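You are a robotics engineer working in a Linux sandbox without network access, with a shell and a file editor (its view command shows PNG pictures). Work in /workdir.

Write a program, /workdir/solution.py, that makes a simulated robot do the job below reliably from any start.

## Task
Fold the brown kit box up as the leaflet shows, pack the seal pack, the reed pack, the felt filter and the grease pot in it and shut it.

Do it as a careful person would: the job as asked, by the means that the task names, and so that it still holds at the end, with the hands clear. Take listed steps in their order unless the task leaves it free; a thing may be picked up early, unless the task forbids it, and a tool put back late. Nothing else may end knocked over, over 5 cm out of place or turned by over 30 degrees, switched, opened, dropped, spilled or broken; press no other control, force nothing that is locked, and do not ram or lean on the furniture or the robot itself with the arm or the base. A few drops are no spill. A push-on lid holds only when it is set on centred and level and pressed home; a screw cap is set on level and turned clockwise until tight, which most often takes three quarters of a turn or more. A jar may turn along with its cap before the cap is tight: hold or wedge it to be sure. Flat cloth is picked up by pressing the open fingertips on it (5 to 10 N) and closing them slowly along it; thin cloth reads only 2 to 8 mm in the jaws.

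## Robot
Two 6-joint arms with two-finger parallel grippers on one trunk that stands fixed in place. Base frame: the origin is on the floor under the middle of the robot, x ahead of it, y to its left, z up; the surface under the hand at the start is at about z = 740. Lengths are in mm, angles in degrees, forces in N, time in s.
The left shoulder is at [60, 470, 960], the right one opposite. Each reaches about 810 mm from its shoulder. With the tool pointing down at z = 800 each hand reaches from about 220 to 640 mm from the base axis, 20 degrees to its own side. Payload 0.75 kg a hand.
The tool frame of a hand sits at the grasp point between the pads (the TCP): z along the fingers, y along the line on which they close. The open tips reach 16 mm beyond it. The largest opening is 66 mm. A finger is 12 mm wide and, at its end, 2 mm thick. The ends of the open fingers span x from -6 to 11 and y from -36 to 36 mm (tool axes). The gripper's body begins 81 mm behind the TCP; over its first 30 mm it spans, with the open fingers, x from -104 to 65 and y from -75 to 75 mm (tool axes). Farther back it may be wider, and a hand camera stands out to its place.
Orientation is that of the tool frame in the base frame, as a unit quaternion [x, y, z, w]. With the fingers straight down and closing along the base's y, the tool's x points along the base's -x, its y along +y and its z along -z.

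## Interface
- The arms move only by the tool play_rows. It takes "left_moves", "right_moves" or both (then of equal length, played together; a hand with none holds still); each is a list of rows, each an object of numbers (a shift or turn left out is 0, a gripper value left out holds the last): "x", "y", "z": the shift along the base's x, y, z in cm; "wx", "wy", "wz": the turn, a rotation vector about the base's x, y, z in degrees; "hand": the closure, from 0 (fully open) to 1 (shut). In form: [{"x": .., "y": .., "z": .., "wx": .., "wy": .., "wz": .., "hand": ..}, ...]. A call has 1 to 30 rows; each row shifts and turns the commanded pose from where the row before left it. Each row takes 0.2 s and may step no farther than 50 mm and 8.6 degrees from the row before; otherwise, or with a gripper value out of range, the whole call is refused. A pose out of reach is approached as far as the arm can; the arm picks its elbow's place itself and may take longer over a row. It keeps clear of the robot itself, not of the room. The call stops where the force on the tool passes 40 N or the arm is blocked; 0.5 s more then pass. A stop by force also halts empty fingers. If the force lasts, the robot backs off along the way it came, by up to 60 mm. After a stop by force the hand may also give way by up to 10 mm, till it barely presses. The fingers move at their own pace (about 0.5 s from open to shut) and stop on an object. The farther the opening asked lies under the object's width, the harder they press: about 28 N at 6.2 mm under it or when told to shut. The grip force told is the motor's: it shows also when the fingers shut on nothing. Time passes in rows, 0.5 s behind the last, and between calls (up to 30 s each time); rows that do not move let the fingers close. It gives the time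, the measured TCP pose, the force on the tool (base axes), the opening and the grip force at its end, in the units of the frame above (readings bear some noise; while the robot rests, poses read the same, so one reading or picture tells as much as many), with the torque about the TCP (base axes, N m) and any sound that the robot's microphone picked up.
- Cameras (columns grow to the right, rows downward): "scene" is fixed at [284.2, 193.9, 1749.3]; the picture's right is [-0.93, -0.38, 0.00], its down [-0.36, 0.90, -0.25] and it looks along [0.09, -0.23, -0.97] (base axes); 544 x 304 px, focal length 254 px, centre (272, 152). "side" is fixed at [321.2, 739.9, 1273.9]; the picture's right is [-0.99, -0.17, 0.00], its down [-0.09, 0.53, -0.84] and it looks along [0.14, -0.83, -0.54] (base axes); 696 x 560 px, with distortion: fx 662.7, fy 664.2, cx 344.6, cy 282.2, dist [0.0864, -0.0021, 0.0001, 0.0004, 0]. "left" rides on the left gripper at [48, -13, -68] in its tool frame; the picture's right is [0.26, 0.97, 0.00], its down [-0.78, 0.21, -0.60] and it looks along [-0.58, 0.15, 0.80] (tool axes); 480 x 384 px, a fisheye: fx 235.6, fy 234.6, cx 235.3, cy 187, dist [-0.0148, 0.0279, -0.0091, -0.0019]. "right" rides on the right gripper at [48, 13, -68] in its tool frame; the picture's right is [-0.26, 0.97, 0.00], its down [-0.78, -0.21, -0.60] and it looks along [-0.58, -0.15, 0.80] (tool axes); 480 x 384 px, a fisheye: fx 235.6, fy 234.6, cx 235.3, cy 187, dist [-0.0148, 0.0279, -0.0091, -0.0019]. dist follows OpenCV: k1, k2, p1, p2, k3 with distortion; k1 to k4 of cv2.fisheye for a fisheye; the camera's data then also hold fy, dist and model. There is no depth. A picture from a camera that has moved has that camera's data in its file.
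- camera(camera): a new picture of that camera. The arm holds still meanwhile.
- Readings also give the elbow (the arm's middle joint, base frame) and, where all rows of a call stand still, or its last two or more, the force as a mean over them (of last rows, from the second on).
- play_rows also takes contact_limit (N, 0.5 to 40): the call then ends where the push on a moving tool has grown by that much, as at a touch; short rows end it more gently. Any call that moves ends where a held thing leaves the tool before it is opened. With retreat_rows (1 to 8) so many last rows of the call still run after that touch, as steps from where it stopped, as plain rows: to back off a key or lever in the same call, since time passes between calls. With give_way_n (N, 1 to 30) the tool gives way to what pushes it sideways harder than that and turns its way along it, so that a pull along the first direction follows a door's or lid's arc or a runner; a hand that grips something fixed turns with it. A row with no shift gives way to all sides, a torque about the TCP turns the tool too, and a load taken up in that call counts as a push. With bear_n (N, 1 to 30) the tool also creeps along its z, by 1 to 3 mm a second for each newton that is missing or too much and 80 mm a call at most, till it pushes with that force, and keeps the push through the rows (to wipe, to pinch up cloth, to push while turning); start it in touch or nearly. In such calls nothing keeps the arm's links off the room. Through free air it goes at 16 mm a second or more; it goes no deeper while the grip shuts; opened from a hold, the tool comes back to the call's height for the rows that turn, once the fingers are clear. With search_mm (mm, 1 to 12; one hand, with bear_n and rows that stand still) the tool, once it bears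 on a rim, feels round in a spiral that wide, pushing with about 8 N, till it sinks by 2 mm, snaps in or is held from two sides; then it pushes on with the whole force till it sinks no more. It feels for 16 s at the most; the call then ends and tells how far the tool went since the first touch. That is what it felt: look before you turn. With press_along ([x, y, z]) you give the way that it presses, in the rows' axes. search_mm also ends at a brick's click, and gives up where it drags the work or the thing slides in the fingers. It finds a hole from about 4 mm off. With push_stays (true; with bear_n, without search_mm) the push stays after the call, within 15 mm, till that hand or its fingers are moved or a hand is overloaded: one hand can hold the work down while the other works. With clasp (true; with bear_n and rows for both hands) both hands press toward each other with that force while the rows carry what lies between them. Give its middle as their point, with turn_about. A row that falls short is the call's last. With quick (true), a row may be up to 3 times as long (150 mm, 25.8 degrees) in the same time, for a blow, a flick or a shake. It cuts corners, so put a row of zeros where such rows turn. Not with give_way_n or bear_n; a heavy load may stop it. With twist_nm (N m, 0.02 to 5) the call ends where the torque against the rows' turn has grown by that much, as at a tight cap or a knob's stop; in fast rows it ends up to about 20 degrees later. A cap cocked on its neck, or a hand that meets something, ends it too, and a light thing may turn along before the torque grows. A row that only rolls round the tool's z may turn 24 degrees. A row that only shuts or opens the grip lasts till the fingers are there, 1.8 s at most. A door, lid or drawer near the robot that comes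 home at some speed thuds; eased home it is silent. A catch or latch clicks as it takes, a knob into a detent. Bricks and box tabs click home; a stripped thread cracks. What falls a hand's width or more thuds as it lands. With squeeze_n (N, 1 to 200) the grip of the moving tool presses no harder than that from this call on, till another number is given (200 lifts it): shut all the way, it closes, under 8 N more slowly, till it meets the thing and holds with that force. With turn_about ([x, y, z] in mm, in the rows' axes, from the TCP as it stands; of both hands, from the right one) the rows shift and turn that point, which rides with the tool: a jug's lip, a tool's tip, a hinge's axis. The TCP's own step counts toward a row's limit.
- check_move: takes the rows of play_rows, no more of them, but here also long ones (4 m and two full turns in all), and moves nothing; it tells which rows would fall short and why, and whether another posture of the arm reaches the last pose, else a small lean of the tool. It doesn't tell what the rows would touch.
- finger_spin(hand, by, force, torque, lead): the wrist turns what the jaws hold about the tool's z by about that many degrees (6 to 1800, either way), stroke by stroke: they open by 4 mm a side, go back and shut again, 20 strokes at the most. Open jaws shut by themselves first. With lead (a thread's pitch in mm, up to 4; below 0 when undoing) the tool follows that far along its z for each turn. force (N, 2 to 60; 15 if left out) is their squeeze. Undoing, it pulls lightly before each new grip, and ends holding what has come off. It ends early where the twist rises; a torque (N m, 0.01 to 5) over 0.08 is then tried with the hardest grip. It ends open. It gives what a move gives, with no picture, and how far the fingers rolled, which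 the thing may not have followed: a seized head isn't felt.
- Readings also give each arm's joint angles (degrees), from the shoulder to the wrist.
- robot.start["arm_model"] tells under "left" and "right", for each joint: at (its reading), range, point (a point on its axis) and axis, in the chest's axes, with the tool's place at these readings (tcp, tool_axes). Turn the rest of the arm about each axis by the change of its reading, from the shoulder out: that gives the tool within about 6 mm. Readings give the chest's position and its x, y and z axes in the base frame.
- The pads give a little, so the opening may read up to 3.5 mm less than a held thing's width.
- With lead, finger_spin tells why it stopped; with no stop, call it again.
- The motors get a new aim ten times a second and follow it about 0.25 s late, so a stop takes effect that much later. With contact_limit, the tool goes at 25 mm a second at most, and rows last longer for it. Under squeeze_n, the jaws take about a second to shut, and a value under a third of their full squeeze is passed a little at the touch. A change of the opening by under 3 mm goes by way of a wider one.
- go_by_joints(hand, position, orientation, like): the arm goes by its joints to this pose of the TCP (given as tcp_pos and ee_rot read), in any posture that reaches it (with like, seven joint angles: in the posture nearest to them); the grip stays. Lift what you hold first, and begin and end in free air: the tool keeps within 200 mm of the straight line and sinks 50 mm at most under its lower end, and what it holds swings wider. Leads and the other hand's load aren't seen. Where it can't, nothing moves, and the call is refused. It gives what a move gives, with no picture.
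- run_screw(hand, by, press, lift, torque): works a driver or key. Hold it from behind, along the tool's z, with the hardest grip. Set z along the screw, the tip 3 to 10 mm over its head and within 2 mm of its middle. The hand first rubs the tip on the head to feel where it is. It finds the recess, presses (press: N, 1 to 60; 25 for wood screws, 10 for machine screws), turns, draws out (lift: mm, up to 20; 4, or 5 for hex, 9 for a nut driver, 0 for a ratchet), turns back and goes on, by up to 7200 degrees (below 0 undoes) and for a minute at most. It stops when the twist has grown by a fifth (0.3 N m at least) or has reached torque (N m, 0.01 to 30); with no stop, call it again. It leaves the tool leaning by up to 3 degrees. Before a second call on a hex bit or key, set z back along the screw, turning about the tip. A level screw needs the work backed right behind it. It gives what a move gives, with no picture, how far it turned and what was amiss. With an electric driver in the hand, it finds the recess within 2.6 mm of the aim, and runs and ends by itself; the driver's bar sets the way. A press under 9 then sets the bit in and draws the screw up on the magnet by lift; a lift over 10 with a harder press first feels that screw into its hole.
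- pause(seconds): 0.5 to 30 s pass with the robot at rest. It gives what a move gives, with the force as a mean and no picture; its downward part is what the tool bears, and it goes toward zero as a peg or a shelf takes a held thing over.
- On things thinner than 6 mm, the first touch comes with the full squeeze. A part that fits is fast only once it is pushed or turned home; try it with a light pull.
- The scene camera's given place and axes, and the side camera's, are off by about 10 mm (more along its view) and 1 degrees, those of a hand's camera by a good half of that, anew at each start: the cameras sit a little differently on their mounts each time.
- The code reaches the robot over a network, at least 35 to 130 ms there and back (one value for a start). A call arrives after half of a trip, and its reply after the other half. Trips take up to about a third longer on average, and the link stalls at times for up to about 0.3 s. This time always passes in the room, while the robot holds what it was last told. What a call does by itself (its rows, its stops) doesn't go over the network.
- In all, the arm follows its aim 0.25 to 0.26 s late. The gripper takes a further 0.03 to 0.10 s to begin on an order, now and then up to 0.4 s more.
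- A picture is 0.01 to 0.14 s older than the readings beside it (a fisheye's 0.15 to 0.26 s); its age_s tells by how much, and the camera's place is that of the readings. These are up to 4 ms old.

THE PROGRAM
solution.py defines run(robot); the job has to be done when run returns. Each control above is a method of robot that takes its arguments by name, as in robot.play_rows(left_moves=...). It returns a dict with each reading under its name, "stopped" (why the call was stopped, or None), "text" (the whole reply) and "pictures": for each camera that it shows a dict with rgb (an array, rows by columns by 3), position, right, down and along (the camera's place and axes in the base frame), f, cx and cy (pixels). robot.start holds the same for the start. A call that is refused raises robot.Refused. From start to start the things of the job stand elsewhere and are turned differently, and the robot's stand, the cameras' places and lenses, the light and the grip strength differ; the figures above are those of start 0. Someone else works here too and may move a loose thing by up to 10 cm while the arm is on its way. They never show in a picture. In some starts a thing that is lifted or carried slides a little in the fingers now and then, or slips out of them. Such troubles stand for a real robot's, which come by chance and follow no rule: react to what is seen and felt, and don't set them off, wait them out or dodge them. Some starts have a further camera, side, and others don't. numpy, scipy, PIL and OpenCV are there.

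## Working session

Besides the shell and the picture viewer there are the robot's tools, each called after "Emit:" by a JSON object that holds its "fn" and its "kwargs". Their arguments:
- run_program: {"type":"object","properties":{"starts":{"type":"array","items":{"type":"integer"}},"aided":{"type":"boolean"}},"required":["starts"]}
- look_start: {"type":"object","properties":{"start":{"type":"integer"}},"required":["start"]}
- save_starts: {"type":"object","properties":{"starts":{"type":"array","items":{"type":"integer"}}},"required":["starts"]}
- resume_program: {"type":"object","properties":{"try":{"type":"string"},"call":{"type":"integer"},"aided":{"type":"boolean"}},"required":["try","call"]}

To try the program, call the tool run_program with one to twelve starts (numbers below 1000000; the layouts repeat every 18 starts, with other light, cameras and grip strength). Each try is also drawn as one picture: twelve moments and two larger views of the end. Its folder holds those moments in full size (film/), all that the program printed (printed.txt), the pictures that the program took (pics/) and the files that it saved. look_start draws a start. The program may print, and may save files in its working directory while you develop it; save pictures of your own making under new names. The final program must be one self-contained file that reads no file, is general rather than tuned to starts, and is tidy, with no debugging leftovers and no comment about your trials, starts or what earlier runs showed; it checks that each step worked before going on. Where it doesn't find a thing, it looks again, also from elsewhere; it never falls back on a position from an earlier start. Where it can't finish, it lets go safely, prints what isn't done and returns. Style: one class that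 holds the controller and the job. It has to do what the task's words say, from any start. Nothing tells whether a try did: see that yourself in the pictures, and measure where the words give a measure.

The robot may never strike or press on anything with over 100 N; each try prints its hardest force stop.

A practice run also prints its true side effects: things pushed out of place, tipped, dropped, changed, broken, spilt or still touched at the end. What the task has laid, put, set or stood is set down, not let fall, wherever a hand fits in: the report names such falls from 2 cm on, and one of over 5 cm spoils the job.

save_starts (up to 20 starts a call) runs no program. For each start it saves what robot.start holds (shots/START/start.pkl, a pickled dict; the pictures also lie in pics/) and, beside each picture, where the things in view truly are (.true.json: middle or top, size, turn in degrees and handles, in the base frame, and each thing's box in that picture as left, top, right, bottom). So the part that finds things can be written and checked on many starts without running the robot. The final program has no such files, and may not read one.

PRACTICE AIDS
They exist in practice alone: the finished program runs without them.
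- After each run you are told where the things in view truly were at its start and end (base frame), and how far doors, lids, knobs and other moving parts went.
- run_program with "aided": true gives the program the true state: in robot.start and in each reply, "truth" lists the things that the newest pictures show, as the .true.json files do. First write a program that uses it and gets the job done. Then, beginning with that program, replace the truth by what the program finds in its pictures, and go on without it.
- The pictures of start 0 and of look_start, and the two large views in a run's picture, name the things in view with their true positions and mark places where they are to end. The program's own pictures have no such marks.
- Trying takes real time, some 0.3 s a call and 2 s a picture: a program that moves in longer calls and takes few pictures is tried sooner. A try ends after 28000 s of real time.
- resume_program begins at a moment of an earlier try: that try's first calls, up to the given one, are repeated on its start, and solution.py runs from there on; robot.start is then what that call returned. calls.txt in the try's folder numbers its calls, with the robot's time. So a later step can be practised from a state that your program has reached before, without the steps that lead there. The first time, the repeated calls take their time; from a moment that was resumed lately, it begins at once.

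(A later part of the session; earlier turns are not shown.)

Emit:
{"fn": "run_program", "kwargs": {"starts": [31,36,37,38,39,41,44,45,46,47,48,53], "aided": true}}

```text
start 31: the program ran to its end; ended at 1433 s after 623 calls; force stops 0; side effects: none; picture: runs/078_start31/film.png
truly, at the start (base frame, mm): brown kit box middle [422.0, -21.0, 741.0], turned 10.0 degrees; seal pack middle [563.0, 314.0, 750.0], turned 174.0 degrees; brown kit box inside top [422.0, -19.0, 743.0], turned 10.0 degrees; reed pack middle [351.0, 366.0, 749.0], turned 168.0 degrees; felt filter middle [306.0, -240.0, 750.0], turned -142.0 degrees; grease pot middle [504.0, -272.0, 750.0], turned -160.0 degrees; brown kit box inner wall middle [451.0, -186.0, 741.0], turned to -0.0 degrees (shut 90.0, open 0.0); brown kit box wall top middle [446.0, -157.0, 741.0], turned to -0.0 degrees (shut 90.0, open 0.0); brown kit box front wall middle [441.0, -127.0, 741.0], turned to -0.0 degrees (shut 90.0, open 0.0); brown kit box left lid wing middle [279.0, 172.0, 741.0], turned to 0.0 degrees (shut 90.0, open 0.0); brown kit box lid middle [385.0, 187.0, 741.0], turned to 0.0 degrees (shut 90.0, open 0.0); brown kit box left front ear middle [325.0, -147.0, 741.0], turned to -0.0 degrees (shut 90.0, open 0.0); brown kit box left back ear middle [287.0, 65.0, 741.0], turned to 0.0 degrees (shut 90.0, open 0.0); brown kit box back wall middle [403.0, 86.0, 741.0], turned to -0.0 degrees (shut 90.0, open 0.0); brown kit box lid flap middle [368.0, 284.0, 741.0], turned to 0.0 degrees (shut 90.0, open 0.0); brown kit box right front ear middle [557.0, -106.0, 741.0], turned to -0.0 degrees (shut 90.0, open 0.0)
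truly, at the end (base frame, mm): brown kit box middle [431.0, -72.0, 741.0], turned -2.0 degrees; seal pack middle [402.0, -100.0, 753.0], turned -91.0 degrees; brown kit box inside top [432.0, -70.0, 743.0], turned -2.0 degrees; reed pack middle [470.0, -103.0, 752.0], turned -91.0 degrees; felt filter middle [475.0, -31.0, 753.0], turned -52.0 degrees; grease pot middle [412.0, -31.0, 753.0], turned -66.0 degrees; brown kit box wall top middle [429.0, -151.0, 794.0], turned to 94.0 degrees (shut 90.0, open 0.0); brown kit box left front ear middle [367.0, -149.0, 767.0], turned to 89.6 degrees (shut 90.0, open 0.0); brown kit box front wall middle [429.0, -154.0, 768.0], turned to 89.5 degrees (shut 90.0, open 0.0); brown kit box inner wall middle [429.0, -147.0, 768.0], turned to 85.2 degrees (shut 90.0, open 0.0); brown kit box lid flap middle [429.0, -142.0, 771.0], turned to 86.9 degrees (shut 90.0, open 0.0); brown kit box right front ear middle [491.0, -152.0, 768.0], turned to 89.6 degrees (shut 90.0, open 0.0)
truly, parts that move: brown kit box inner wall turns from 90 (shut) to 0 (open) degrees: -0 at the start, -0 to 110.3 on the way, 85.2 at the end; brown kit box wall top turns from 90 (shut) to 0 (open) degrees: -0 at the start, -0 to 97.8 on the way, 94 at the end; brown kit box front wall turns from 90 (shut) to 0 (open) degrees: -0 at the start, -0.1 to 90.7 on the way, 89.5 at the end; brown kit box left lid wing turns from 90 (shut) to 0 (open) degrees: 0 at the start, 0 to 169.8 on the way, 89.4 at the end; brown kit box lid turns from 90 (shut) to 0 (open) degrees: 0 at the start, -0.8 to 93.1 on the way, 92.8 at the end; brown kit box left front ear turns from 90 (shut) to 0 (open) degrees: -0 at the start, -54.6 to 142.1 on the way, 89.6 at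 the end; brown kit box left back ear turns from 90 (shut) to 0 (open) degrees: 0 at the start, -54.5 to 145.9 on the way, 89.5 at the end; brown kit box back wall turns from 90 (shut) to 0 (open) degrees: -0 at the start, -0.5 to 90.5 on the way, 87.7 at the end

start 36: the program ran to its end; ended at 1570 s after 687 calls; force stops 3, the hardest at 40 N; side effects: none; picture: runs/078_start36/film.png
truly, at the start (base frame, mm): brown kit box middle [449.0, 33.0, 741.0], turned 168.0 degrees; seal pack middle [344.0, 286.0, 750.0], turned -65.0 degrees; brown kit box inside top [448.0, 31.0, 743.0], turned 168.0 degrees; reed pack middle [499.0, 286.0, 749.0], turned -170.0 degrees; felt filter middle [575.0, -433.0, 750.0], turned 25.0 degrees; grease pot middle [417.0, -387.0, 750.0], turned -102.0 degrees; brown kit box right lid wing middle [300.0, -156.0, 741.0], turned to 0.0 degrees (shut 90.0, open 0.0); brown kit box right back ear middle [311.0, -49.0, 741.0], turned to 0.0 degrees (shut 90.0, open 0.0); brown kit box lid middle [406.0, -174.0, 741.0], turned to 0.0 degrees (shut 90.0, open 0.0); brown kit box back wall middle [427.0, -74.0, 741.0], turned to -0.0 degrees (shut 90.0, open 0.0); brown kit box right side middle [333.0, 56.0, 741.0], turned to 0.0 degrees (shut 90.0, open 0.0); brown kit box right front ear middle [355.0, 162.0, 741.0], turned to -0.0 degrees (shut 90.0, open 0.0); brown kit box lid flap middle [386.0, -271.0, 741.0], turned to 0.0 degrees (shut 90.0, open 0.0); brown kit box front wall middle [470.0, 139.0, 741.0], turned to -0.0 degrees (shut 90.0, open 0.0); brown kit box wall top middle [476.0, 168.0, 741.0], turned to -0.0 degrees (shut 90.0, open 0.0); brown kit box left lid wing middle [511.0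, -199.0, 741.0], turned to 0.0 degrees (shut 90.0, open 0.0)
truly, at the end (base frame, mm): brown kit box middle [430.0, 66.0, 741.0], turned -179.0 degrees; seal pack middle [456.0, 94.0, 753.0], turned -89.0 degrees; brown kit box inside top [430.0, 65.0, 743.0], turned -179.0 degrees; reed pack middle [390.0, 91.0, 752.0], turned 91.0 degrees; felt filter middle [391.0, 25.0, 753.0], turned -63.0 degrees; grease pot middle [455.0, 26.0, 753.0], turned 168.0 degrees; brown kit box wall top middle [430.0, 145.0, 794.0], turned to 93.9 degrees (shut 90.0, open 0.0); brown kit box right front ear middle [368.0, 144.0, 767.0], turned to 89.6 degrees (shut 90.0, open 0.0); brown kit box front wall middle [430.0, 148.0, 768.0], turned to 89.5 degrees (shut 90.0, open 0.0); brown kit box inner wall middle [430.0, 141.0, 768.0], turned to 85.4 degrees (shut 90.0, open 0.0); brown kit box lid flap middle [430.0, 137.0, 772.0], turned to 87.2 degrees (shut 90.0, open 0.0); brown kit box left front ear middle [491.0, 145.0, 768.0], turned to 89.6 degrees (shut 90.0, open 0.0)
truly, parts that move: brown kit box right lid wing turns from 90 (shut) to 0 (open) degrees: 0 at the start, 0 to 167.4 on the way, 89.4 at the end; brown kit box right back ear turns from 90 (shut) to 0 (open) degrees: 0 at the start, -67.8 to 147.8 on the way, 89.5 at the end; brown kit box lid turns from 90 (shut) to 0 (open) degrees: 0 at the start, -1 to 92.6 on the way, 92.6 at the end; brown kit box back wall turns from 90 (shut) to 0 (open) degrees: -0 at the start, -0.6 to 90.5 on the way, 87.7 at the end; brown kit box right side turns from 90 (shut) to 0 (open) degrees: 0 at the start, 0 to 157.6 on the way, 91.1 at the end; brown kit box right front ear turns from 90 (shut) to 0 (open) degrees: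 -0 at the start, -66.7 to 145.8 on the way, 89.6 at the end; brown kit box lid flap turns from 90 (shut) to 0 (open) degrees: 0 at the start, 0 to 125.9 on the way, 87.2 at the end; brown kit box front wall turns from 90 (shut) to 0 (open) degrees: -0 at the start, -0.4 to 90.7 on the way, 89.5 at the end

start 37: the program ran to its end; ended at 1407 s after 605 calls; force stops 0; side effects: none; picture: runs/078_start37/film.png
truly, at the start (base frame, mm): brown kit box middle [398.0, -40.0, 741.0], turned -22.0 degrees; seal pack middle [467.0, 407.0, 750.0], turned -3.0 degrees; brown kit box inside top [398.0, -38.0, 743.0], turned -22.0 degrees; reed pack middle [597.0, 326.0, 749.0], turned 60.0 degrees; felt filter middle [548.0, -276.0, 750.0], turned -87.0 degrees; grease pot middle [426.0, -414.0, 750.0], turned 105.0 degrees; brown kit box left lid wing middle [379.0, 200.0, 741.0], turned to 0.0 degrees (shut 90.0, open 0.0); brown kit box left back ear middle [329.0, 104.0, 741.0], turned to 0.0 degrees (shut 90.0, open 0.0); brown kit box lid middle [478.0, 156.0, 741.0], turned to 0.0 degrees (shut 90.0, open 0.0); brown kit box back wall middle [439.0, 60.0, 741.0], turned to -0.0 degrees (shut 90.0, open 0.0); brown kit box lid flap middle [515.0, 247.0, 741.0], turned to 0.0 degrees (shut 90.0, open 0.0); brown kit box left side middle [288.0, 5.0, 741.0], turned to 0.0 degrees (shut 90.0, open 0.0); brown kit box left front ear middle [248.0, -95.0, 741.0], turned to -0.0 degrees (shut 90.0, open 0.0); brown kit box right lid wing middle [578.0, 118.0, 741.0], turned to 0.0 degrees (shut 90.0, open 0.0); brown kit box front wall middle [357.0, -140.0, 741.0], turned to -0.0 degrees (shut 90.0, open 0.0); brown kit box wall top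 middle [345.0, -168.0, 741.0], turned to -0.0 degrees (shut 90.0, open 0.0)
truly, at the end (base frame, mm): brown kit box middle [427.0, -66.0, 741.0], turned -1.0 degrees; seal pack middle [400.0, -94.0, 753.0], turned 90.0 degrees; brown kit box inside top [427.0, -65.0, 743.0], turned -1.0 degrees; reed pack middle [469.0, -94.0, 752.0], turned 88.0 degrees; felt filter middle [471.0, -27.0, 753.0], turned 3.0 degrees; grease pot middle [409.0, -29.0, 753.0], turned -167.0 degrees; brown kit box wall top middle [426.0, -145.0, 794.0], turned to 93.9 degrees (shut 90.0, open 0.0); brown kit box left front ear middle [364.0, -144.0, 767.0], turned to 89.6 degrees (shut 90.0, open 0.0); brown kit box front wall middle [426.0, -148.0, 768.0], turned to 89.5 degrees (shut 90.0, open 0.0); brown kit box inner wall middle [426.0, -141.0, 768.0], turned to 85.3 degrees (shut 90.0, open 0.0); brown kit box lid flap middle [426.0, -137.0, 771.0], turned to 86.8 degrees (shut 90.0, open 0.0); brown kit box right front ear middle [488.0, -146.0, 768.0], turned to 89.6 degrees (shut 90.0, open 0.0)
truly, parts that move: brown kit box left lid wing turns from 90 (shut) to 0 (open) degrees: 0 at the start, 0 to 166.5 on the way, 89.6 at the end; brown kit box left back ear turns from 90 (shut) to 0 (open) degrees: 0 at the start, -62.1 to 148.1 on the way, 89.5 at the end; brown kit box lid turns from 90 (shut) to 0 (open) degrees: 0 at the start, -0.7 to 92.9 on the way, 92.9 at the end; brown kit box back wall turns from 90 (shut) to 0 (open) degrees: -0 at the start, -0.5 to 90.5 on the way, 87.7 at the end; brown kit box lid flap turns from 90 (shut) to 0 (open) degrees: 0 at the start, 0 to 126.4 on the way, 86.8 at the end; brown kit box left side turns from 90 (shut) to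 0 (open) degrees: 0 at the start, 0 to 156.3 on the way, 91.3 at the end; brown kit box left front ear turns from 90 (shut) to 0 (open) degrees: -0 at the start, -63.5 to 144.7 on the way, 89.6 at the end; brown kit box right lid wing turns from 90 (shut) to 0 (open) degrees: 0 at the start, 0 to 172 on the way, 103.2 at the end

start 38: the program ran to its end; ended at 1526 s after 673 calls; force stops 3, the hardest at 40 N; side effects: none; picture: runs/078_start38/film.png
truly, at the start (base frame, mm): brown kit box middle [423.0, 137.0, 741.0], turned 15.0 degrees; seal pack middle [637.0, 420.0, 750.0], turned 41.0 degrees; brown kit box inside top [423.0, 138.0, 743.0], turned 15.0 degrees; reed pack middle [538.0, 430.0, 749.0], turned -24.0 degrees; felt filter middle [304.0, -209.0, 750.0], turned -97.0 degrees; grease pot middle [460.0, -230.0, 750.0], turned 149.0 degrees; brown kit box left front ear middle [338.0, 2.0, 741.0], turned to -0.0 degrees (shut 90.0, open 0.0); brown kit box left side middle [309.0, 106.0, 741.0], turned to 0.0 degrees (shut 90.0, open 0.0); brown kit box inner wall middle [468.0, -25.0, 741.0], turned to -0.0 degrees (shut 90.0, open 0.0); brown kit box wall top middle [460.0, 3.0, 741.0], turned to -0.0 degrees (shut 90.0, open 0.0); brown kit box front wall middle [452.0, 32.0, 741.0], turned to -0.0 degrees (shut 90.0, open 0.0); brown kit box right lid wing middle [470.0, 372.0, 741.0], turned to 0.0 degrees (shut 90.0, open 0.0); brown kit box lid middle [368.0, 341.0, 741.0], turned to 0.0 degrees (shut 90.0, open 0.0); brown kit box right back ear middle [509.0, 272.0, 741.0], turned to 0.0 degrees (shut 90.0, open 0.0); brown kit box lid flap middle [342.0, 435.0, 741.0], turned to 0.0 degrees (shut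 90.0, open 0.0); brown kit box back wall middle [395.0, 241.0, 741.0], turned to -0.0 degrees (shut 90.0, open 0.0)
truly, at the end (base frame, mm): brown kit box middle [435.0, -68.0, 741.0], turned 0.0 degrees; seal pack middle [405.0, -94.0, 753.0], turned 90.0 degrees; brown kit box inside top [435.0, -66.0, 743.0], turned 0.0 degrees; reed pack middle [473.0, -94.0, 752.0], turned 90.0 degrees; felt filter middle [476.0, -26.0, 753.0], turned -9.0 degrees; grease pot middle [415.0, -28.0, 753.0], turned -121.0 degrees; brown kit box wall top middle [435.0, -146.0, 794.0], turned to 93.7 degrees (shut 90.0, open 0.0); brown kit box left front ear middle [374.0, -146.0, 767.0], turned to 89.6 degrees (shut 90.0, open 0.0); brown kit box front wall middle [435.0, -150.0, 768.0], turned to 89.5 degrees (shut 90.0, open 0.0); brown kit box inner wall middle [435.0, -142.0, 768.0], turned to 85.5 degrees (shut 90.0, open 0.0); brown kit box lid flap middle [435.0, -138.0, 771.0], turned to 86.9 degrees (shut 90.0, open 0.0); brown kit box right front ear middle [497.0, -146.0, 768.0], turned to 89.6 degrees (shut 90.0, open 0.0)
truly, parts that move: brown kit box left front ear turns from 90 (shut) to 0 (open) degrees: -0 at the start, -56.6 to 147.1 on the way, 89.6 at the end; brown kit box left side turns from 90 (shut) to 0 (open) degrees: 0 at the start, 0 to 154.2 on the way, 91.2 at the end; brown kit box inner wall turns from 90 (shut) to 0 (open) degrees: -0 at the start, -0 to 109.9 on the way, 85.5 at the end; brown kit box wall top turns from 90 (shut) to 0 (open) degrees: -0 at the start, -0 to 97 on the way, 93.7 at the end; brown kit box front wall turns from 90 (shut) to 0 (open) degrees: -0 at the start, -0.4 to 90.6 on the way, 89.5 at the end; brown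 kit box right lid wing turns from 90 (shut) to 0 (open) degrees: 0 at the start, 0 to 172 on the way, 103.2 at the end; brown kit box lid turns from 90 (shut) to 0 (open) degrees: 0 at the start, -0.8 to 92.9 on the way, 92.9 at the end; brown kit box right back ear turns from 90 (shut) to 0 (open) degrees: 0 at the start, -62.9 to 143.3 on the way, 89.5 at the end

start 39: the program ran to its end; ended at 1522 s after 656 calls; force stops 3, the hardest at 40 N; side effects: none; picture: runs/078_start39/film.png
truly, at the start (base frame, mm): brown kit box middle [424.0, -60.0, 741.0], turned 18.0 degrees; seal pack middle [586.0, 332.0, 750.0], turned 160.0 degrees; brown kit box inside top [424.0, -58.0, 743.0], turned 18.0 degrees; reed pack middle [347.0, 329.0, 749.0], turned 14.0 degrees; felt filter middle [335.0, -308.0, 750.0], turned 102.0 degrees; grease pot middle [501.0, -331.0, 750.0], turned -69.0 degrees; brown kit box lid middle [359.0, 141.0, 741.0], turned to -0.0 degrees (shut 90.0, open 0.0); brown kit box left lid wing middle [256.0, 111.0, 741.0], turned to 0.0 degrees (shut 90.0, open 0.0); brown kit box lid flap middle [329.0, 235.0, 741.0], turned to 0.0 degrees (shut 90.0, open 0.0); brown kit box back wall middle [391.0, 43.0, 741.0], turned to -0.0 degrees (shut 90.0, open 0.0); brown kit box left front ear middle [345.0, -199.0, 741.0], turned to -0.0 degrees (shut 90.0, open 0.0); brown kit box right lid wing middle [460.0, 177.0, 741.0], turned to 0.0 degrees (shut 90.0, open 0.0); brown kit box left back ear middle [279.0, 6.0, 741.0], turned to 0.0 degrees (shut 90.0, open 0.0); brown kit box front wall middle [457.0, -163.0, 741.0], turned to -0.0 degrees (shut 90.0, open 0.0); brown kit box wall top middle [467.0,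 -191.0, 741.0], turned to -0.0 degrees (shut 90.0, open 0.0); brown kit box left side middle [312.0, -96.0, 741.0], turned to 0.0 degrees (shut 90.0, open 0.0)
truly, at the end (base frame, mm): brown kit box middle [430.0, -67.0, 741.0], turned -2.0 degrees; seal pack middle [402.0, -93.0, 753.0], turned -92.0 degrees; brown kit box inside top [430.0, -65.0, 743.0], turned -2.0 degrees; reed pack middle [470.0, -96.0, 752.0], turned 88.0 degrees; felt filter middle [471.0, -30.0, 753.0], turned -170.0 degrees; grease pot middle [410.0, -28.0, 753.0], turned 20.0 degrees; brown kit box wall top middle [428.0, -145.0, 794.0], turned to 93.9 degrees (shut 90.0, open 0.0); brown kit box left front ear middle [365.0, -143.0, 768.0], turned to 89.6 degrees (shut 90.0, open 0.0); brown kit box front wall middle [427.0, -149.0, 768.0], turned to 89.5 degrees (shut 90.0, open 0.0); brown kit box inner wall middle [428.0, -141.0, 768.0], turned to 85.3 degrees (shut 90.0, open 0.0); brown kit box lid flap middle [428.0, -137.0, 770.0], turned to 86.4 degrees (shut 90.0, open 0.0); brown kit box right front ear middle [490.0, -147.0, 768.0], turned to 89.6 degrees (shut 90.0, open 0.0)
truly, parts that move: brown kit box lid turns from 90 (shut) to 0 (open) degrees: -0 at the start, -0.8 to 93.3 on the way, 93.3 at the end; brown kit box left lid wing turns from 90 (shut) to 0 (open) degrees: 0 at the start, 0 to 167 on the way, 89.9 at the end; brown kit box lid flap turns from 90 (shut) to 0 (open) degrees: 0 at the start, 0 to 124.9 on the way, 86.4 at the end; brown kit box back wall turns from 90 (shut) to 0 (open) degrees: -0 at the start, -0.1 to 90.5 on the way, 87.7 at the end; brown kit box left front ear turns from 90 (shut) to 0 (open) degrees: -0 at the start, -62.5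 to 141.5 on the way, 89.6 at the end; brown kit box right lid wing turns from 90 (shut) to 0 (open) degrees: 0 at the start, 0 to 172 on the way, 103.2 at the end; brown kit box left back ear turns from 90 (shut) to 0 (open) degrees: 0 at the start, -66.1 to 146.9 on the way, 89.5 at the end; brown kit box front wall turns from 90 (shut) to 0 (open) degrees: -0 at the start, -0.2 to 90.5 on the way, 89.5 at the end

start 41: the program ran to its end; ended at 1425 s after 597 calls; force stops 0; side effects: none; picture: runs/078_start41/film.png
truly, at the start (base frame, mm): brown kit box middle [411.0, -28.0, 741.0], turned -20.0 degrees; seal pack middle [407.0, 456.0, 750.0], turned -9.0 degrees; brown kit box inside top [412.0, -26.0, 743.0], turned -20.0 degrees; reed pack middle [360.0, 333.0, 749.0], turned 130.0 degrees; felt filter middle [503.0, -375.0, 750.0], turned -106.0 degrees; grease pot middle [436.0, -301.0, 750.0], turned 111.0 degrees; brown kit box wall top middle [363.0, -157.0, 741.0], turned to -0.0 degrees (shut 90.0, open 0.0); brown kit box front wall middle [373.0, -129.0, 741.0], turned to -0.0 degrees (shut 90.0, open 0.0); brown kit box inner wall middle [352.0, -185.0, 741.0], turned to -0.0 degrees (shut 90.0, open 0.0); brown kit box right front ear middle [484.0, -170.0, 741.0], turned to -0.0 degrees (shut 90.0, open 0.0); brown kit box left front ear middle [263.0, -87.0, 741.0], turned to -0.0 degrees (shut 90.0, open 0.0); brown kit box right side middle [522.0, -69.0, 741.0], turned to 0.0 degrees (shut 90.0, open 0.0); brown kit box left side middle [300.0, 14.0, 741.0], turned to 0.0 degrees (shut 90.0, open 0.0); brown kit box back wall middle [449.0, 74.0, 741.0], turned to -0.0 degrees (shut 90.0, open 0.0);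 brown kit box left back ear middle [338.0, 114.0, 741.0], turned to 0.0 degrees (shut 90.0, open 0.0); brown kit box right back ear middle [559.0, 32.0, 741.0], turned to 0.0 degrees (shut 90.0, open 0.0)
truly, at the end (base frame, mm): brown kit box middle [431.0, -68.0, 741.0], turned -1.0 degrees; seal pack middle [403.0, -91.0, 753.0], turned 89.0 degrees; brown kit box inside top [431.0, -67.0, 743.0], turned -1.0 degrees; reed pack middle [470.0, -93.0, 752.0], turned -91.0 degrees; felt filter middle [474.0, -29.0, 753.0], turned -16.0 degrees; grease pot middle [413.0, -31.0, 753.0], turned -162.0 degrees; brown kit box wall top middle [430.0, -147.0, 794.0], turned to 93.1 degrees (shut 90.0, open 0.0); brown kit box left front ear middle [368.0, -146.0, 768.0], turned to 89.6 degrees (shut 90.0, open 0.0); brown kit box front wall middle [430.0, -150.0, 768.0], turned to 89.5 degrees (shut 90.0, open 0.0); brown kit box inner wall middle [430.0, -143.0, 768.0], turned to 86.1 degrees (shut 90.0, open 0.0); brown kit box lid flap middle [430.0, -139.0, 771.0], turned to 86.8 degrees (shut 90.0, open 0.0); brown kit box right front ear middle [492.0, -148.0, 768.0], turned to 89.6 degrees (shut 90.0, open 0.0)
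truly, parts that move: brown kit box wall top turns from 90 (shut) to 0 (open) degrees: -0 at the start, -0 to 98.1 on the way, 93.1 at the end; brown kit box front wall turns from 90 (shut) to 0 (open) degrees: -0 at the start, -0.8 to 90.7 on the way, 89.5 at the end; brown kit box inner wall turns from 90 (shut) to 0 (open) degrees: -0 at the start, -0 to 110.4 on the way, 86.1 at the end; brown kit box right front ear turns from 90 (shut) to 0 (open) degrees: -0 at the start, -63.2 to 142 on the way, 89.6 at the end; brown kit box left front ear turns from 90 (shut) to 0 (open) degrees: -0 at the start, -64.8 to 146.9 on the way, 89.6 at the end; brown kit box right side turns from 90 (shut) to 0 (open) degrees: 0 at the start, 0 to 158 on the way, 89.7 at the end; brown kit box left side turns from 90 (shut) to 0 (open) degrees: 0 at the start, 0 to 156.7 on the way, 90.9 at the end; brown kit box back wall turns from 90 (shut) to 0 (open) degrees: -0 at the start, -0.6 to 90.5 on the way, 87.7 at the end

start 44: the program ran to its end; ended at 1458 s after 624 calls; force stops 1, the hardest at 40 N; side effects: none; picture: runs/078_start44/film.png
truly, at the start (base frame, mm): brown kit box middle [449.0, -10.0, 741.0], turned -5.0 degrees; seal pack middle [693.0, 309.0, 750.0], turned 128.0 degrees; brown kit box inside top [450.0, -9.0, 743.0], turned -5.0 degrees; reed pack middle [278.0, 417.0, 749.0], turned 49.0 degrees; felt filter middle [444.0, -274.0, 750.0], turned 49.0 degrees; grease pot middle [439.0, -389.0, 750.0], turned 123.0 degrees; brown kit box inner wall middle [434.0, -177.0, 741.0], turned to -0.0 degrees (shut 90.0, open 0.0); brown kit box wall top middle [436.0, -148.0, 741.0], turned to -0.0 degrees (shut 90.0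, open 0.0); brown kit box front wall middle [439.0, -118.0, 741.0], turned to -0.0 degrees (shut 90.0, open 0.0); brown kit box left front ear middle [322.0, -106.0, 741.0], turned to -0.0 degrees (shut 90.0, open 0.0); brown kit box right front ear middle [557.0, -128.0, 741.0], turned to -0.0 degrees (shut 90.0, open 0.0); brown kit box left side middle [332.0, 1.0, 741.0], turned to 0.0 degrees (shut 90.0, open 0.0); brown kit box left back ear middle [342.0, 108.0, 741.0], turned to 0.0 degrees (shut 90.0, open 0.0); brown kit box right side middle [567.0, -21.0, 741.0], turned to 0.0 degrees (shut 90.0, open 0.0); brown kit box left lid wing middle [363.0, 214.0, 741.0], turned to 0.0 degrees (shut 90.0, open 0.0); brown kit box back wall middle [460.0, 98.0, 741.0], turned to -0.0 degrees (shut 90.0, open 0.0)
truly, at the end (base frame, mm): brown kit box middle [434.0, -62.0, 741.0], turned 0.0 degrees; seal pack middle [406.0, -89.0, 753.0], turned -90.0 degrees; brown kit box inside top [434.0, -60.0, 743.0], turned 0.0 degrees; reed pack middle [474.0, -89.0, 752.0], turned 90.0 degrees; felt filter middle [474.0, -22.0, 753.0], turned 140.0 degrees; grease pot middle [412.0, -23.0, 753.0], turned -145.0 degrees; brown kit box wall top middle [434.0, -140.0, 794.0], turned to 93.4 degrees (shut 90.0, open 0.0); brown kit box left front ear middle [373.0, -140.0, 767.0], turned to 89.6 degrees (shut 90.0, open 0.0); brown kit box front wall middle [434.0, -144.0, 768.0], turned to 89.5 degrees (shut 90.0, open 0.0); brown kit box inner wall middle [434.0, -137.0, 768.0], turned to 85.8 degrees (shut 90.0, open 0.0); brown kit box lid flap middle [434.0, -132.0, 771.0], turned to 87.1 degrees (shut 90.0, open 0.0); brown kit box right front ear middle [496.0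, -140.0, 768.0], turned to 89.6 degrees (shut 90.0, open 0.0)
truly, parts that move: brown kit box inner wall turns from 90 (shut) to 0 (open) degrees: -0 at the start, -0 to 110.1 on the way, 85.8 at the end; brown kit box wall top turns from 90 (shut) to 0 (open) degrees: -0 at the start, -1.4 to 97.2 on the way, 93.4 at the end; brown kit box front wall turns from 90 (shut) to 0 (open) degrees: -0 at the start, -0.5 to 90.5 on the way, 89.5 at the end; brown kit box left front ear turns from 90 (shut) to 0 (open) degrees: -0 at the start, -48.9 to 145.2 on the way, 89.6 at the end; brown kit box right front ear turns from 90 (shut) to 0 (open) degrees: -0 at the start, -61.6 to 145.4 on the way, 89.6 at the end; brown kit box left side turns from 90 (shut) to 0 (open) degrees: 0 at the start, 0 to 152 on the way, 91.2 at the end; brown kit box left back ear turns from 90 (shut) to 0 (open) degrees: 0 at the start, -48.9 to 147.9 on the way, 89.5 at the end; brown kit box right side turns from 90 (shut) to 0 (open) degrees: 0 at the start, 0 to 157.4 on the way, 90 at the end

start 45: the program ran to its end; ended at 1350 s after 545 calls; force stops 0; side effects: none; picture: runs/078_start45/film.png
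truly, at the start (base frame, mm): brown kit box middle [457.0, -41.0, 741.0], turned -4.0 degrees; seal pack middle [570.0, 359.0, 750.0], turned 47.0 degrees; brown kit box inside top [457.0, -39.0, 743.0], turned -4.0 degrees; reed pack middle [418.0, 416.0, 749.0], turned -150.0 degrees; felt filter middle [558.0, -342.0, 750.0], turned 20.0 degrees; grease pot middle [337.0, -329.0, 750.0], turned 101.0 degrees; brown kit box left front ear middle [332.0, -141.0, 741.0], turned to -0.0 degrees (shut 90.0, open 0.0); brown kit box wall top middle [448.0, -179.0, 741.0], turned to -0.0 degrees (shut 90.0, open 0.0); brown kit box front wall middle [450.0, -149.0, 741.0], turned to -0.0 degrees (shut 90.0, open 0.0); brown kit box inner wall middle [446.0, -208.0, 741.0], turned to -0.0 degrees (shut 90.0, open 0.0); brown kit box left side middle [339.0, -33.0, 741.0], turned to 0.0 degrees (shut 90.0, open 0.0); brown kit box right front ear middle [568.0, -156.0, 741.0], turned to -0.0 degrees (shut 90.0, open 0.0); brown kit box left lid wing middle [364.0, 180.0, 741.0], turned to 0.0 degrees (shut 90.0, open 0.0); brown kit box right side middle [575.0, -49.0, 741.0], turned to 0.0 degrees (shut 90.0, open 0.0); brown kit box left back ear middle [346.0, 74.0, 741.0], turned to 0.0 degrees (shut 90.0, open 0.0); brown kit box back wall middle [464.0, 67.0, 741.0], turned to -0.0 degrees (shut 90.0, open 0.0)
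truly, at the end (base frame, mm): brown kit box middle [439.0, -67.0, 741.0], turned -1.0 degrees; seal pack middle [409.0, -92.0, 753.0], turned 92.0 degrees; brown kit box inside top [439.0, -65.0, 743.0], turned -1.0 degrees; reed pack middle [479.0, -93.0, 752.0], turned -91.0 degrees; felt filter middle [478.0, -24.0, 753.0], turned 110.0 degrees; grease pot middle [419.0, -25.0, 753.0], turned -169.0 degrees; brown kit box wall top middle [438.0, -145.0, 794.0], turned to 93.9 degrees (shut 90.0, open 0.0); brown kit box left front ear middle [377.0, -144.0, 768.0], turned to 89.6 degrees (shut 90.0, open 0.0); brown kit box front wall middle [438.0, -148.0, 768.0], turned to 89.5 degrees (shut 90.0, open 0.0); brown kit box inner wall middle [439.0, -141.0, 768.0], turned to 85.3 degrees (shut 90.0, open 0.0); brown kit box lid flap middle [439.0, -137.0, 773.0], turned to 87.4 degrees (shut 90.0, open 0.0); brown kit box right front ear middle [501.0, -146.0, 768.0], turned to 89.6 degrees (shut 90.0, open 0.0)
truly, parts that move: brown kit box left front ear turns from 90 (shut) to 0 (open) degrees: -0 at the start, -55.5 to 143.8 on the way, 89.6 at the end; brown kit box wall top turns from 90 (shut) to 0 (open) degrees: -0 at the start, -0 to 97.2 on the way, 93.9 at the end; brown kit box front wall turns from 90 (shut) to 0 (open) degrees: -0 at the start, -1.4 to 90.5 on the way, 89.5 at the end; brown kit box inner wall turns from 90 (shut) to 0 (open) degrees: -0 at the start, -0 to 109.6 on the way, 85.3 at the end; brown kit box left side turns from 90 (shut) to 0 (open) degrees: 0 at the start, 0 to 153.8 on the way, 90.7 at the end; brown kit box right front ear turns from 90 (shut) to 0 (open) degrees: -0 at the start, -65 to 145.1 on the way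, 89.6 at the end; brown kit box left lid wing turns from 90 (shut) to 0 (open) degrees: 0 at the start, 0 to 167.7 on the way, 89.3 at the end; brown kit box right side turns from 90 (shut) to 0 (open) degrees: 0 at the start, 0 to 158.3 on the way, 90 at the end

start 46: the program ran to its end; ended at 1367 s after 572 calls; force stops 1, the hardest at 42 N; side effects: none; picture: runs/078_start46/film.png
truly, at the start (base frame, mm): brown kit box middle [428.0, -29.0, 741.0], turned 24.0 degrees; seal pack middle [417.0, 460.0, 750.0], turned 147.0 degrees; brown kit box inside top [428.0, -28.0, 743.0], turned 24.0 degrees; reed pack middle [291.0, 384.0, 749.0], turned -127.0 degrees; felt filter middle [620.0, -365.0, 750.0], turned -68.0 degrees; grease pot middle [550.0, -355.0, 750.0], turned -17.0 degrees; brown kit box left front ear middle [365.0, -176.0, 741.0], turned to -0.0 degrees (shut 90.0, open 0.0); brown kit box front wall middle [473.0, -128.0, 741.0], turned to -0.0 degrees (shut 90.0, open 0.0); brown kit box wall top middle [485.0, -155.0, 741.0], turned to -0.0 degrees (shut 90.0, open 0.0); brown kit box inner wall middle [497.0, -182.0, 741.0], turned to -0.0 degrees (shut 90.0, open 0.0); brown kit box left side middle [321.0, -78.0, 741.0], turned to 0.0 degrees (shut 90.0, open 0.0); brown kit box right front ear middle [580.0, -79.0, 741.0], turned to -0.0 degrees (shut 90.0, open 0.0); brown kit box left back ear middle [277.0, 21.0, 741.0], turned to 0.0 degrees (shut 90.0, open 0.0); brown kit box right side middle [536.0, 19.0, 741.0], turned to 0.0 degrees (shut 90.0, open 0.0); brown kit box back wall middle [384.0, 69.0, 741.0], turned to -0.0 degrees (shut 90.0, open 0.0); brown kit box left lid wing middle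 [243.0, 123.0, 741.0], turned to 0.0 degrees (shut 90.0, open 0.0)
truly, at the end (base frame, mm): brown kit box middle [439.0, -59.0, 741.0], turned 0.0 degrees; seal pack middle [410.0, -85.0, 753.0], turned -90.0 degrees; brown kit box inside top [439.0, -57.0, 743.0], turned 0.0 degrees; reed pack middle [478.0, -84.0, 752.0], turned -90.0 degrees; felt filter middle [478.0, -18.0, 753.0], turned 21.0 degrees; grease pot middle [417.0, -21.0, 753.0], turned 75.0 degrees; brown kit box wall top middle [440.0, -137.0, 794.0], turned to 93.8 degrees (shut 90.0, open 0.0); brown kit box left front ear middle [378.0, -138.0, 767.0], turned to 89.6 degrees (shut 90.0, open 0.0); brown kit box front wall middle [440.0, -141.0, 768.0], turned to 89.5 degrees (shut 90.0, open 0.0); brown kit box inner wall middle [439.0, -133.0, 768.0], turned to 85.4 degrees (shut 90.0, open 0.0); brown kit box lid flap middle [439.0, -129.0, 772.0], turned to 87.3 degrees (shut 90.0, open 0.0); brown kit box right front ear middle [501.0, -137.0, 768.0], turned to 89.6 degrees (shut 90.0, open 0.0)
truly, parts that move: brown kit box left front ear turns from 90 (shut) to 0 (open) degrees: -0 at the start, -56.1 to 142.1 on the way, 89.6 at the end; brown kit box front wall turns from 90 (shut) to 0 (open) degrees: -0 at the start, -0.1 to 90.5 on the way, 89.5 at the end; brown kit box wall top turns from 90 (shut) to 0 (open) degrees: -0 at the start, -0 to 98.4 on the way, 93.8 at the end; brown kit box inner wall turns from 90 (shut) to 0 (open) degrees: -0 at the start, -1.2 to 110.2 on the way, 85.4 at the end; brown kit box left side turns from 90 (shut) to 0 (open) degrees: 0 at the start, 0 to 154 on the way, 91.2 at the end; brown kit box right front ear turns from 90 (shut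) to 0 (open) degrees: -0 at the start, -69.4 to 143.9 on the way, 89.6 at the end; brown kit box left back ear turns from 90 (shut) to 0 (open) degrees: 0 at the start, -56 to 147.1 on the way, 89.5 at the end; brown kit box right side turns from 90 (shut) to 0 (open) degrees: 0 at the start, 0 to 158.1 on the way, 90.6 at the end

start 47: the program ran to its end; ended at 1445 s after 591 calls; force stops 0; side effects: none; picture: runs/078_start47/film.png
truly, at the start (base frame, mm): brown kit box middle [434.0, -36.0, 741.0], turned -4.0 degrees; seal pack middle [582.0, 465.0, 750.0], turned 66.0 degrees; brown kit box inside top [434.0, -34.0, 743.0], turned -4.0 degrees; reed pack middle [444.0, 372.0, 749.0], turned -78.0 degrees; felt filter middle [494.0, -325.0, 750.0], turned -32.0 degrees; grease pot middle [707.0, -245.0, 750.0], turned -163.0 degrees; brown kit box left lid wing middle [343.0, 187.0, 741.0], turned to 0.0 degrees (shut 90.0, open 0.0); brown kit box left back ear middle [324.0, 81.0, 741.0], turned to 0.0 degrees (shut 90.0, open 0.0); brown kit box left front ear middle [308.0, -134.0, 741.0], turned to -0.0 degrees (shut 90.0, open 0.0); brown kit box left side middle [316.0, -27.0, 741.0], turned to 0.0 degrees (shut 90.0, open 0.0); brown kit box lid middle [450.0, 175.0, 741.0], turned to 0.0 degrees (shut 90.0, open 0.0); brown kit box back wall middle [442.0, 72.0, 741.0], turned to -0.0 degrees (shut 90.0, open 0.0); brown kit box front wall middle [425.0, -144.0, 741.0], turned to -0.0 degrees (shut 90.0, open 0.0); brown kit box wall top middle [423.0, -173.0, 741.0], turned to -0.0 degrees (shut 90.0, open 0.0); brown kit box lid flap middle [457.0, 273.0, 741.0], turned to 0.0 degrees (shut 90.0, open 0.0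); brown kit box inner wall middle [421.0, -203.0, 741.0], turned to -0.0 degrees (shut 90.0, open 0.0)
truly, at the end (base frame, mm): brown kit box middle [431.0, -63.0, 741.0], turned 1.0 degrees; seal pack middle [402.0, -91.0, 753.0], turned 91.0 degrees; brown kit box inside top [431.0, -62.0, 743.0], turned 1.0 degrees; reed pack middle [471.0, -90.0, 752.0], turned 91.0 degrees; felt filter middle [468.0, -24.0, 753.0], turned 59.0 degrees; grease pot middle [408.0, -24.0, 753.0], turned -102.0 degrees; brown kit box wall top middle [431.0, -142.0, 794.0], turned to 93.9 degrees (shut 90.0, open 0.0); brown kit box left front ear middle [369.0, -143.0, 768.0], turned to 89.6 degrees (shut 90.0, open 0.0); brown kit box front wall middle [431.0, -145.0, 768.0], turned to 89.5 degrees (shut 90.0, open 0.0); brown kit box inner wall middle [431.0, -138.0, 768.0], turned to 85.4 degrees (shut 90.0, open 0.0); brown kit box lid flap middle [431.0, -134.0, 770.0], turned to 86.6 degrees (shut 90.0, open 0.0); brown kit box right front ear middle [494.0, -141.0, 768.0], turned to 89.6 degrees (shut 90.0, open 0.0)
truly, parts that move: brown kit box left lid wing turns from 90 (shut) to 0 (open) degrees: 0 at the start, 0 to 165.3 on the way, 88.7 at the end; brown kit box left back ear turns from 90 (shut) to 0 (open) degrees: 0 at the start, -52.3 to 145.2 on the way, 89.5 at the end; brown kit box left front ear turns from 90 (shut) to 0 (open) degrees: -0 at the start, -52.4 to 145 on the way, 89.6 at the end; brown kit box left side turns from 90 (shut) to 0 (open) degrees: 0 at the start, 0 to 152.9 on the way, 90.3 at the end; brown kit box lid turns from 90 (shut) to 0 (open) degrees: 0 at the start, -1 to 93.2 on the way, 93.2 at the end; brown kit box back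 wall turns from 90 (shut) to 0 (open) degrees: -0 at the start, -0.5 to 90.5 on the way, 87.7 at the end; brown kit box front wall turns from 90 (shut) to 0 (open) degrees: -0 at the start, -0.1 to 90.5 on the way, 89.5 at the end; brown kit box wall top turns from 90 (shut) to 0 (open) degrees: -0 at the start, -1 to 94.8 on the way, 93.9 at the end

start 48: the program ran to its end; ended at 1556 s after 671 calls; force stops 4, the hardest at 40 N; side effects: none; picture: runs/078_start48/film.png
truly, at the start (base frame, mm): brown kit box middle [409.0, -28.0, 741.0], turned -171.0 degrees; seal pack middle [495.0, 354.0, 750.0], turned -125.0 degrees; brown kit box inside top [409.0, -30.0, 743.0], turned -171.0 degrees; reed pack middle [653.0, 356.0, 749.0], turned -38.0 degrees; felt filter middle [459.0, -431.0, 750.0], turned 19.0 degrees; grease pot middle [387.0, -447.0, 750.0], turned -8.0 degrees; brown kit box right lid wing middle [337.0, -257.0, 741.0], turned to 0.0 degrees (shut 90.0, open 0.0); brown kit box right back ear middle [309.0, -153.0, 741.0], turned to 0.0 degrees (shut 90.0, open 0.0); brown kit box back wall middle [426.0, -135.0, 741.0], turned to -0.0 degrees (shut 90.0, open 0.0); brown kit box lid middle [442.0, -237.0, 741.0], turned to 0.0 degrees (shut 90.0, open 0.0); brown kit box wall top middle [388.0, 108.0, 741.0], turned to -0.0 degrees (shut 90.0, open 0.0); brown kit box inner wall middle [383.0, 137.0, 741.0], turned to -0.0 degrees (shut 90.0, open 0.0); brown kit box front wall middle [392.0, 79.0, 741.0], turned to -0.0 degrees (shut 90.0, open 0.0); brown kit box right front ear middle [276.0, 59.0, 741.0], turned to -0.0 degrees (shut 90.0, open 0.0); brown kit box lid flap middle [458.0, -334.0,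 741.0], turned to 0.0 degrees (shut 90.0, open 0.0); brown kit box right side middle [292.0, -47.0, 741.0], turned to 0.0 degrees (shut 90.0, open 0.0)
truly, at the end (base frame, mm): brown kit box middle [433.0, 69.0, 741.0], turned -179.0 degrees; seal pack middle [462.0, 106.0, 753.0], turned 91.0 degrees; brown kit box inside top [433.0, 68.0, 743.0], turned -179.0 degrees; reed pack middle [394.0, 96.0, 752.0], turned 90.0 degrees; felt filter middle [392.0, 29.0, 753.0], turned -68.0 degrees; grease pot middle [457.0, 31.0, 753.0], turned -97.0 degrees; brown kit box wall top middle [432.0, 148.0, 794.0], turned to 93.8 degrees (shut 90.0, open 0.0); brown kit box right front ear middle [370.0, 147.0, 768.0], turned to 89.6 degrees (shut 90.0, open 0.0); brown kit box front wall middle [432.0, 151.0, 768.0], turned to 89.5 degrees (shut 90.0, open 0.0); brown kit box inner wall middle [432.0, 144.0, 768.0], turned to 85.4 degrees (shut 90.0, open 0.0); brown kit box lid flap middle [432.0, 140.0, 771.0], turned to 86.9 degrees (shut 90.0, open 0.0); brown kit box left front ear middle [494.0, 148.0, 768.0], turned to 89.6 degrees (shut 90.0, open 0.0)
truly, parts that move: brown kit box right lid wing turns from 90 (shut) to 0 (open) degrees: 0 at the start, 0 to 168.4 on the way, 88.9 at the end; brown kit box right back ear turns from 90 (shut) to 0 (open) degrees: 0 at the start, -41.8 to 147 on the way, 89.5 at the end; brown kit box back wall turns from 90 (shut) to 0 (open) degrees: -0 at the start, -1.4 to 90.5 on the way, 87.7 at the end; brown kit box lid turns from 90 (shut) to 0 (open) degrees: 0 at the start, -0.9 to 92.9 on the way, 92.9 at the end; brown kit box wall top turns from 90 (shut) to 0 (open) degrees: -0 at the start, -0 to 96.8 on the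 way, 93.8 at the end; brown kit box inner wall turns from 90 (shut) to 0 (open) degrees: -0 at the start, -0 to 109.3 on the way, 85.4 at the end; brown kit box front wall turns from 90 (shut) to 0 (open) degrees: -0 at the start, -0 to 90.8 on the way, 89.5 at the end; brown kit box right front ear turns from 90 (shut) to 0 (open) degrees: -0 at the start, -41.9 to 144.1 on the way, 89.6 at the end

start 53: the program ran to its end; ended at 1477 s after 615 calls; force stops 0; side effects: none; picture: runs/078_start53/film.png
truly, at the start (base frame, mm): brown kit box middle [489.0, 47.0, 741.0], turned -12.0 degrees; seal pack middle [544.0, 427.0, 750.0], turned -100.0 degrees; brown kit box inside top [490.0, 49.0, 743.0], turned -12.0 degrees; reed pack middle [349.0, 318.0, 749.0], turned -174.0 degrees; felt filter middle [566.0, -299.0, 750.0], turned -101.0 degrees; grease pot middle [319.0, -215.0, 750.0], turned -9.0 degrees; brown kit box left back ear middle [396.0, 177.0, 741.0], turned to 0.0 degrees (shut 90.0, open 0.0); brown kit box left lid wing middle [429.0, 280.0, 741.0], turned to 0.0 degrees (shut 90.0, open 0.0); brown kit box left side middle [374.0, 72.0, 741.0], turned to 0.0 degrees (shut 90.0, open 0.0); brown kit box left front ear middle [351.0, -33.0, 741.0], turned to -0.0 degrees (shut 90.0, open 0.0); brown kit box back wall middle [512.0, 153.0, 741.0], turned to -0.0 degrees (shut 90.0, open 0.0); brown kit box lid middle [533.0, 254.0, 741.0], turned to 0.0 degrees (shut 90.0, open 0.0); brown kit box inner wall middle [454.0, -117.0, 741.0], turned to -0.0 degrees (shut 90.0, open 0.0); brown kit box wall top middle [460.0, -88.0, 741.0], turned to -0.0 degrees (shut 90.0, open 0.0); brown kit box lid flap middle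 [554.0, 350.0, 741.0], turned to 0.0 degrees (shut 90.0, open 0.0); brown kit box front wall middle [467.0, -59.0, 741.0], turned to -0.0 degrees (shut 90.0, open 0.0)
truly, at the end (base frame, mm): brown kit box middle [437.0, -65.0, 741.0], turned -1.0 degrees; seal pack middle [406.0, -93.0, 753.0], turned -85.0 degrees; brown kit box inside top [437.0, -63.0, 743.0], turned -1.0 degrees; reed pack middle [476.0, -92.0, 752.0], turned -91.0 degrees; felt filter middle [478.0, -27.0, 753.0], turned -13.0 degrees; grease pot middle [418.0, -26.0, 753.0], turned 81.0 degrees; brown kit box wall top middle [436.0, -143.0, 794.0], turned to 93.9 degrees (shut 90.0, open 0.0); brown kit box left front ear middle [374.0, -142.0, 768.0], turned to 89.6 degrees (shut 90.0, open 0.0); brown kit box front wall middle [436.0, -146.0, 768.0], turned to 89.5 degrees (shut 90.0, open 0.0); brown kit box inner wall middle [436.0, -139.0, 768.0], turned to 85.3 degrees (shut 90.0, open 0.0); brown kit box lid flap middle [436.0, -135.0, 769.0], turned to 86.3 degrees (shut 90.0, open 0.0); brown kit box right front ear middle [498.0, -144.0, 768.0], turned to 89.6 degrees (shut 90.0, open 0.0)
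truly, parts that move: brown kit box left back ear turns from 90 (shut) to 0 (open) degrees: 0 at the start, -41.8 to 147.4 on the way, 89.5 at the end; brown kit box left lid wing turns from 90 (shut) to 0 (open) degrees: 0 at the start, 0 to 166.2 on the way, 89.1 at the end; brown kit box left side turns from 90 (shut) to 0 (open) degrees: 0 at the start, 0 to 150.1 on the way, 90.5 at the end; brown kit box left front ear turns from 90 (shut) to 0 (open) degrees: -0 at the start, -41.9 to 142.4 on the way, 89.6 at the end; brown kit box back wall turns from 90 (shut) to 0 (open) degrees: -0 at the start, -0.6 to 90.5 on the way, 87.7 at the end; brown kit box lid turns from 90 (shut) to 0 (open) degrees: 0 at the start, -0.9 to 93.4 on the way, 93.4 at the end; brown kit box inner wall turns from 90 (shut) to 0 (open) degrees: -0 at the start, -0 to 109.7 on the way, 85.3 at the end; brown kit box wall top turns from 90 (shut) to 0 (open) degrees: -0 at the start, -0 to 97.5 on the way, 93.9 at the end
```

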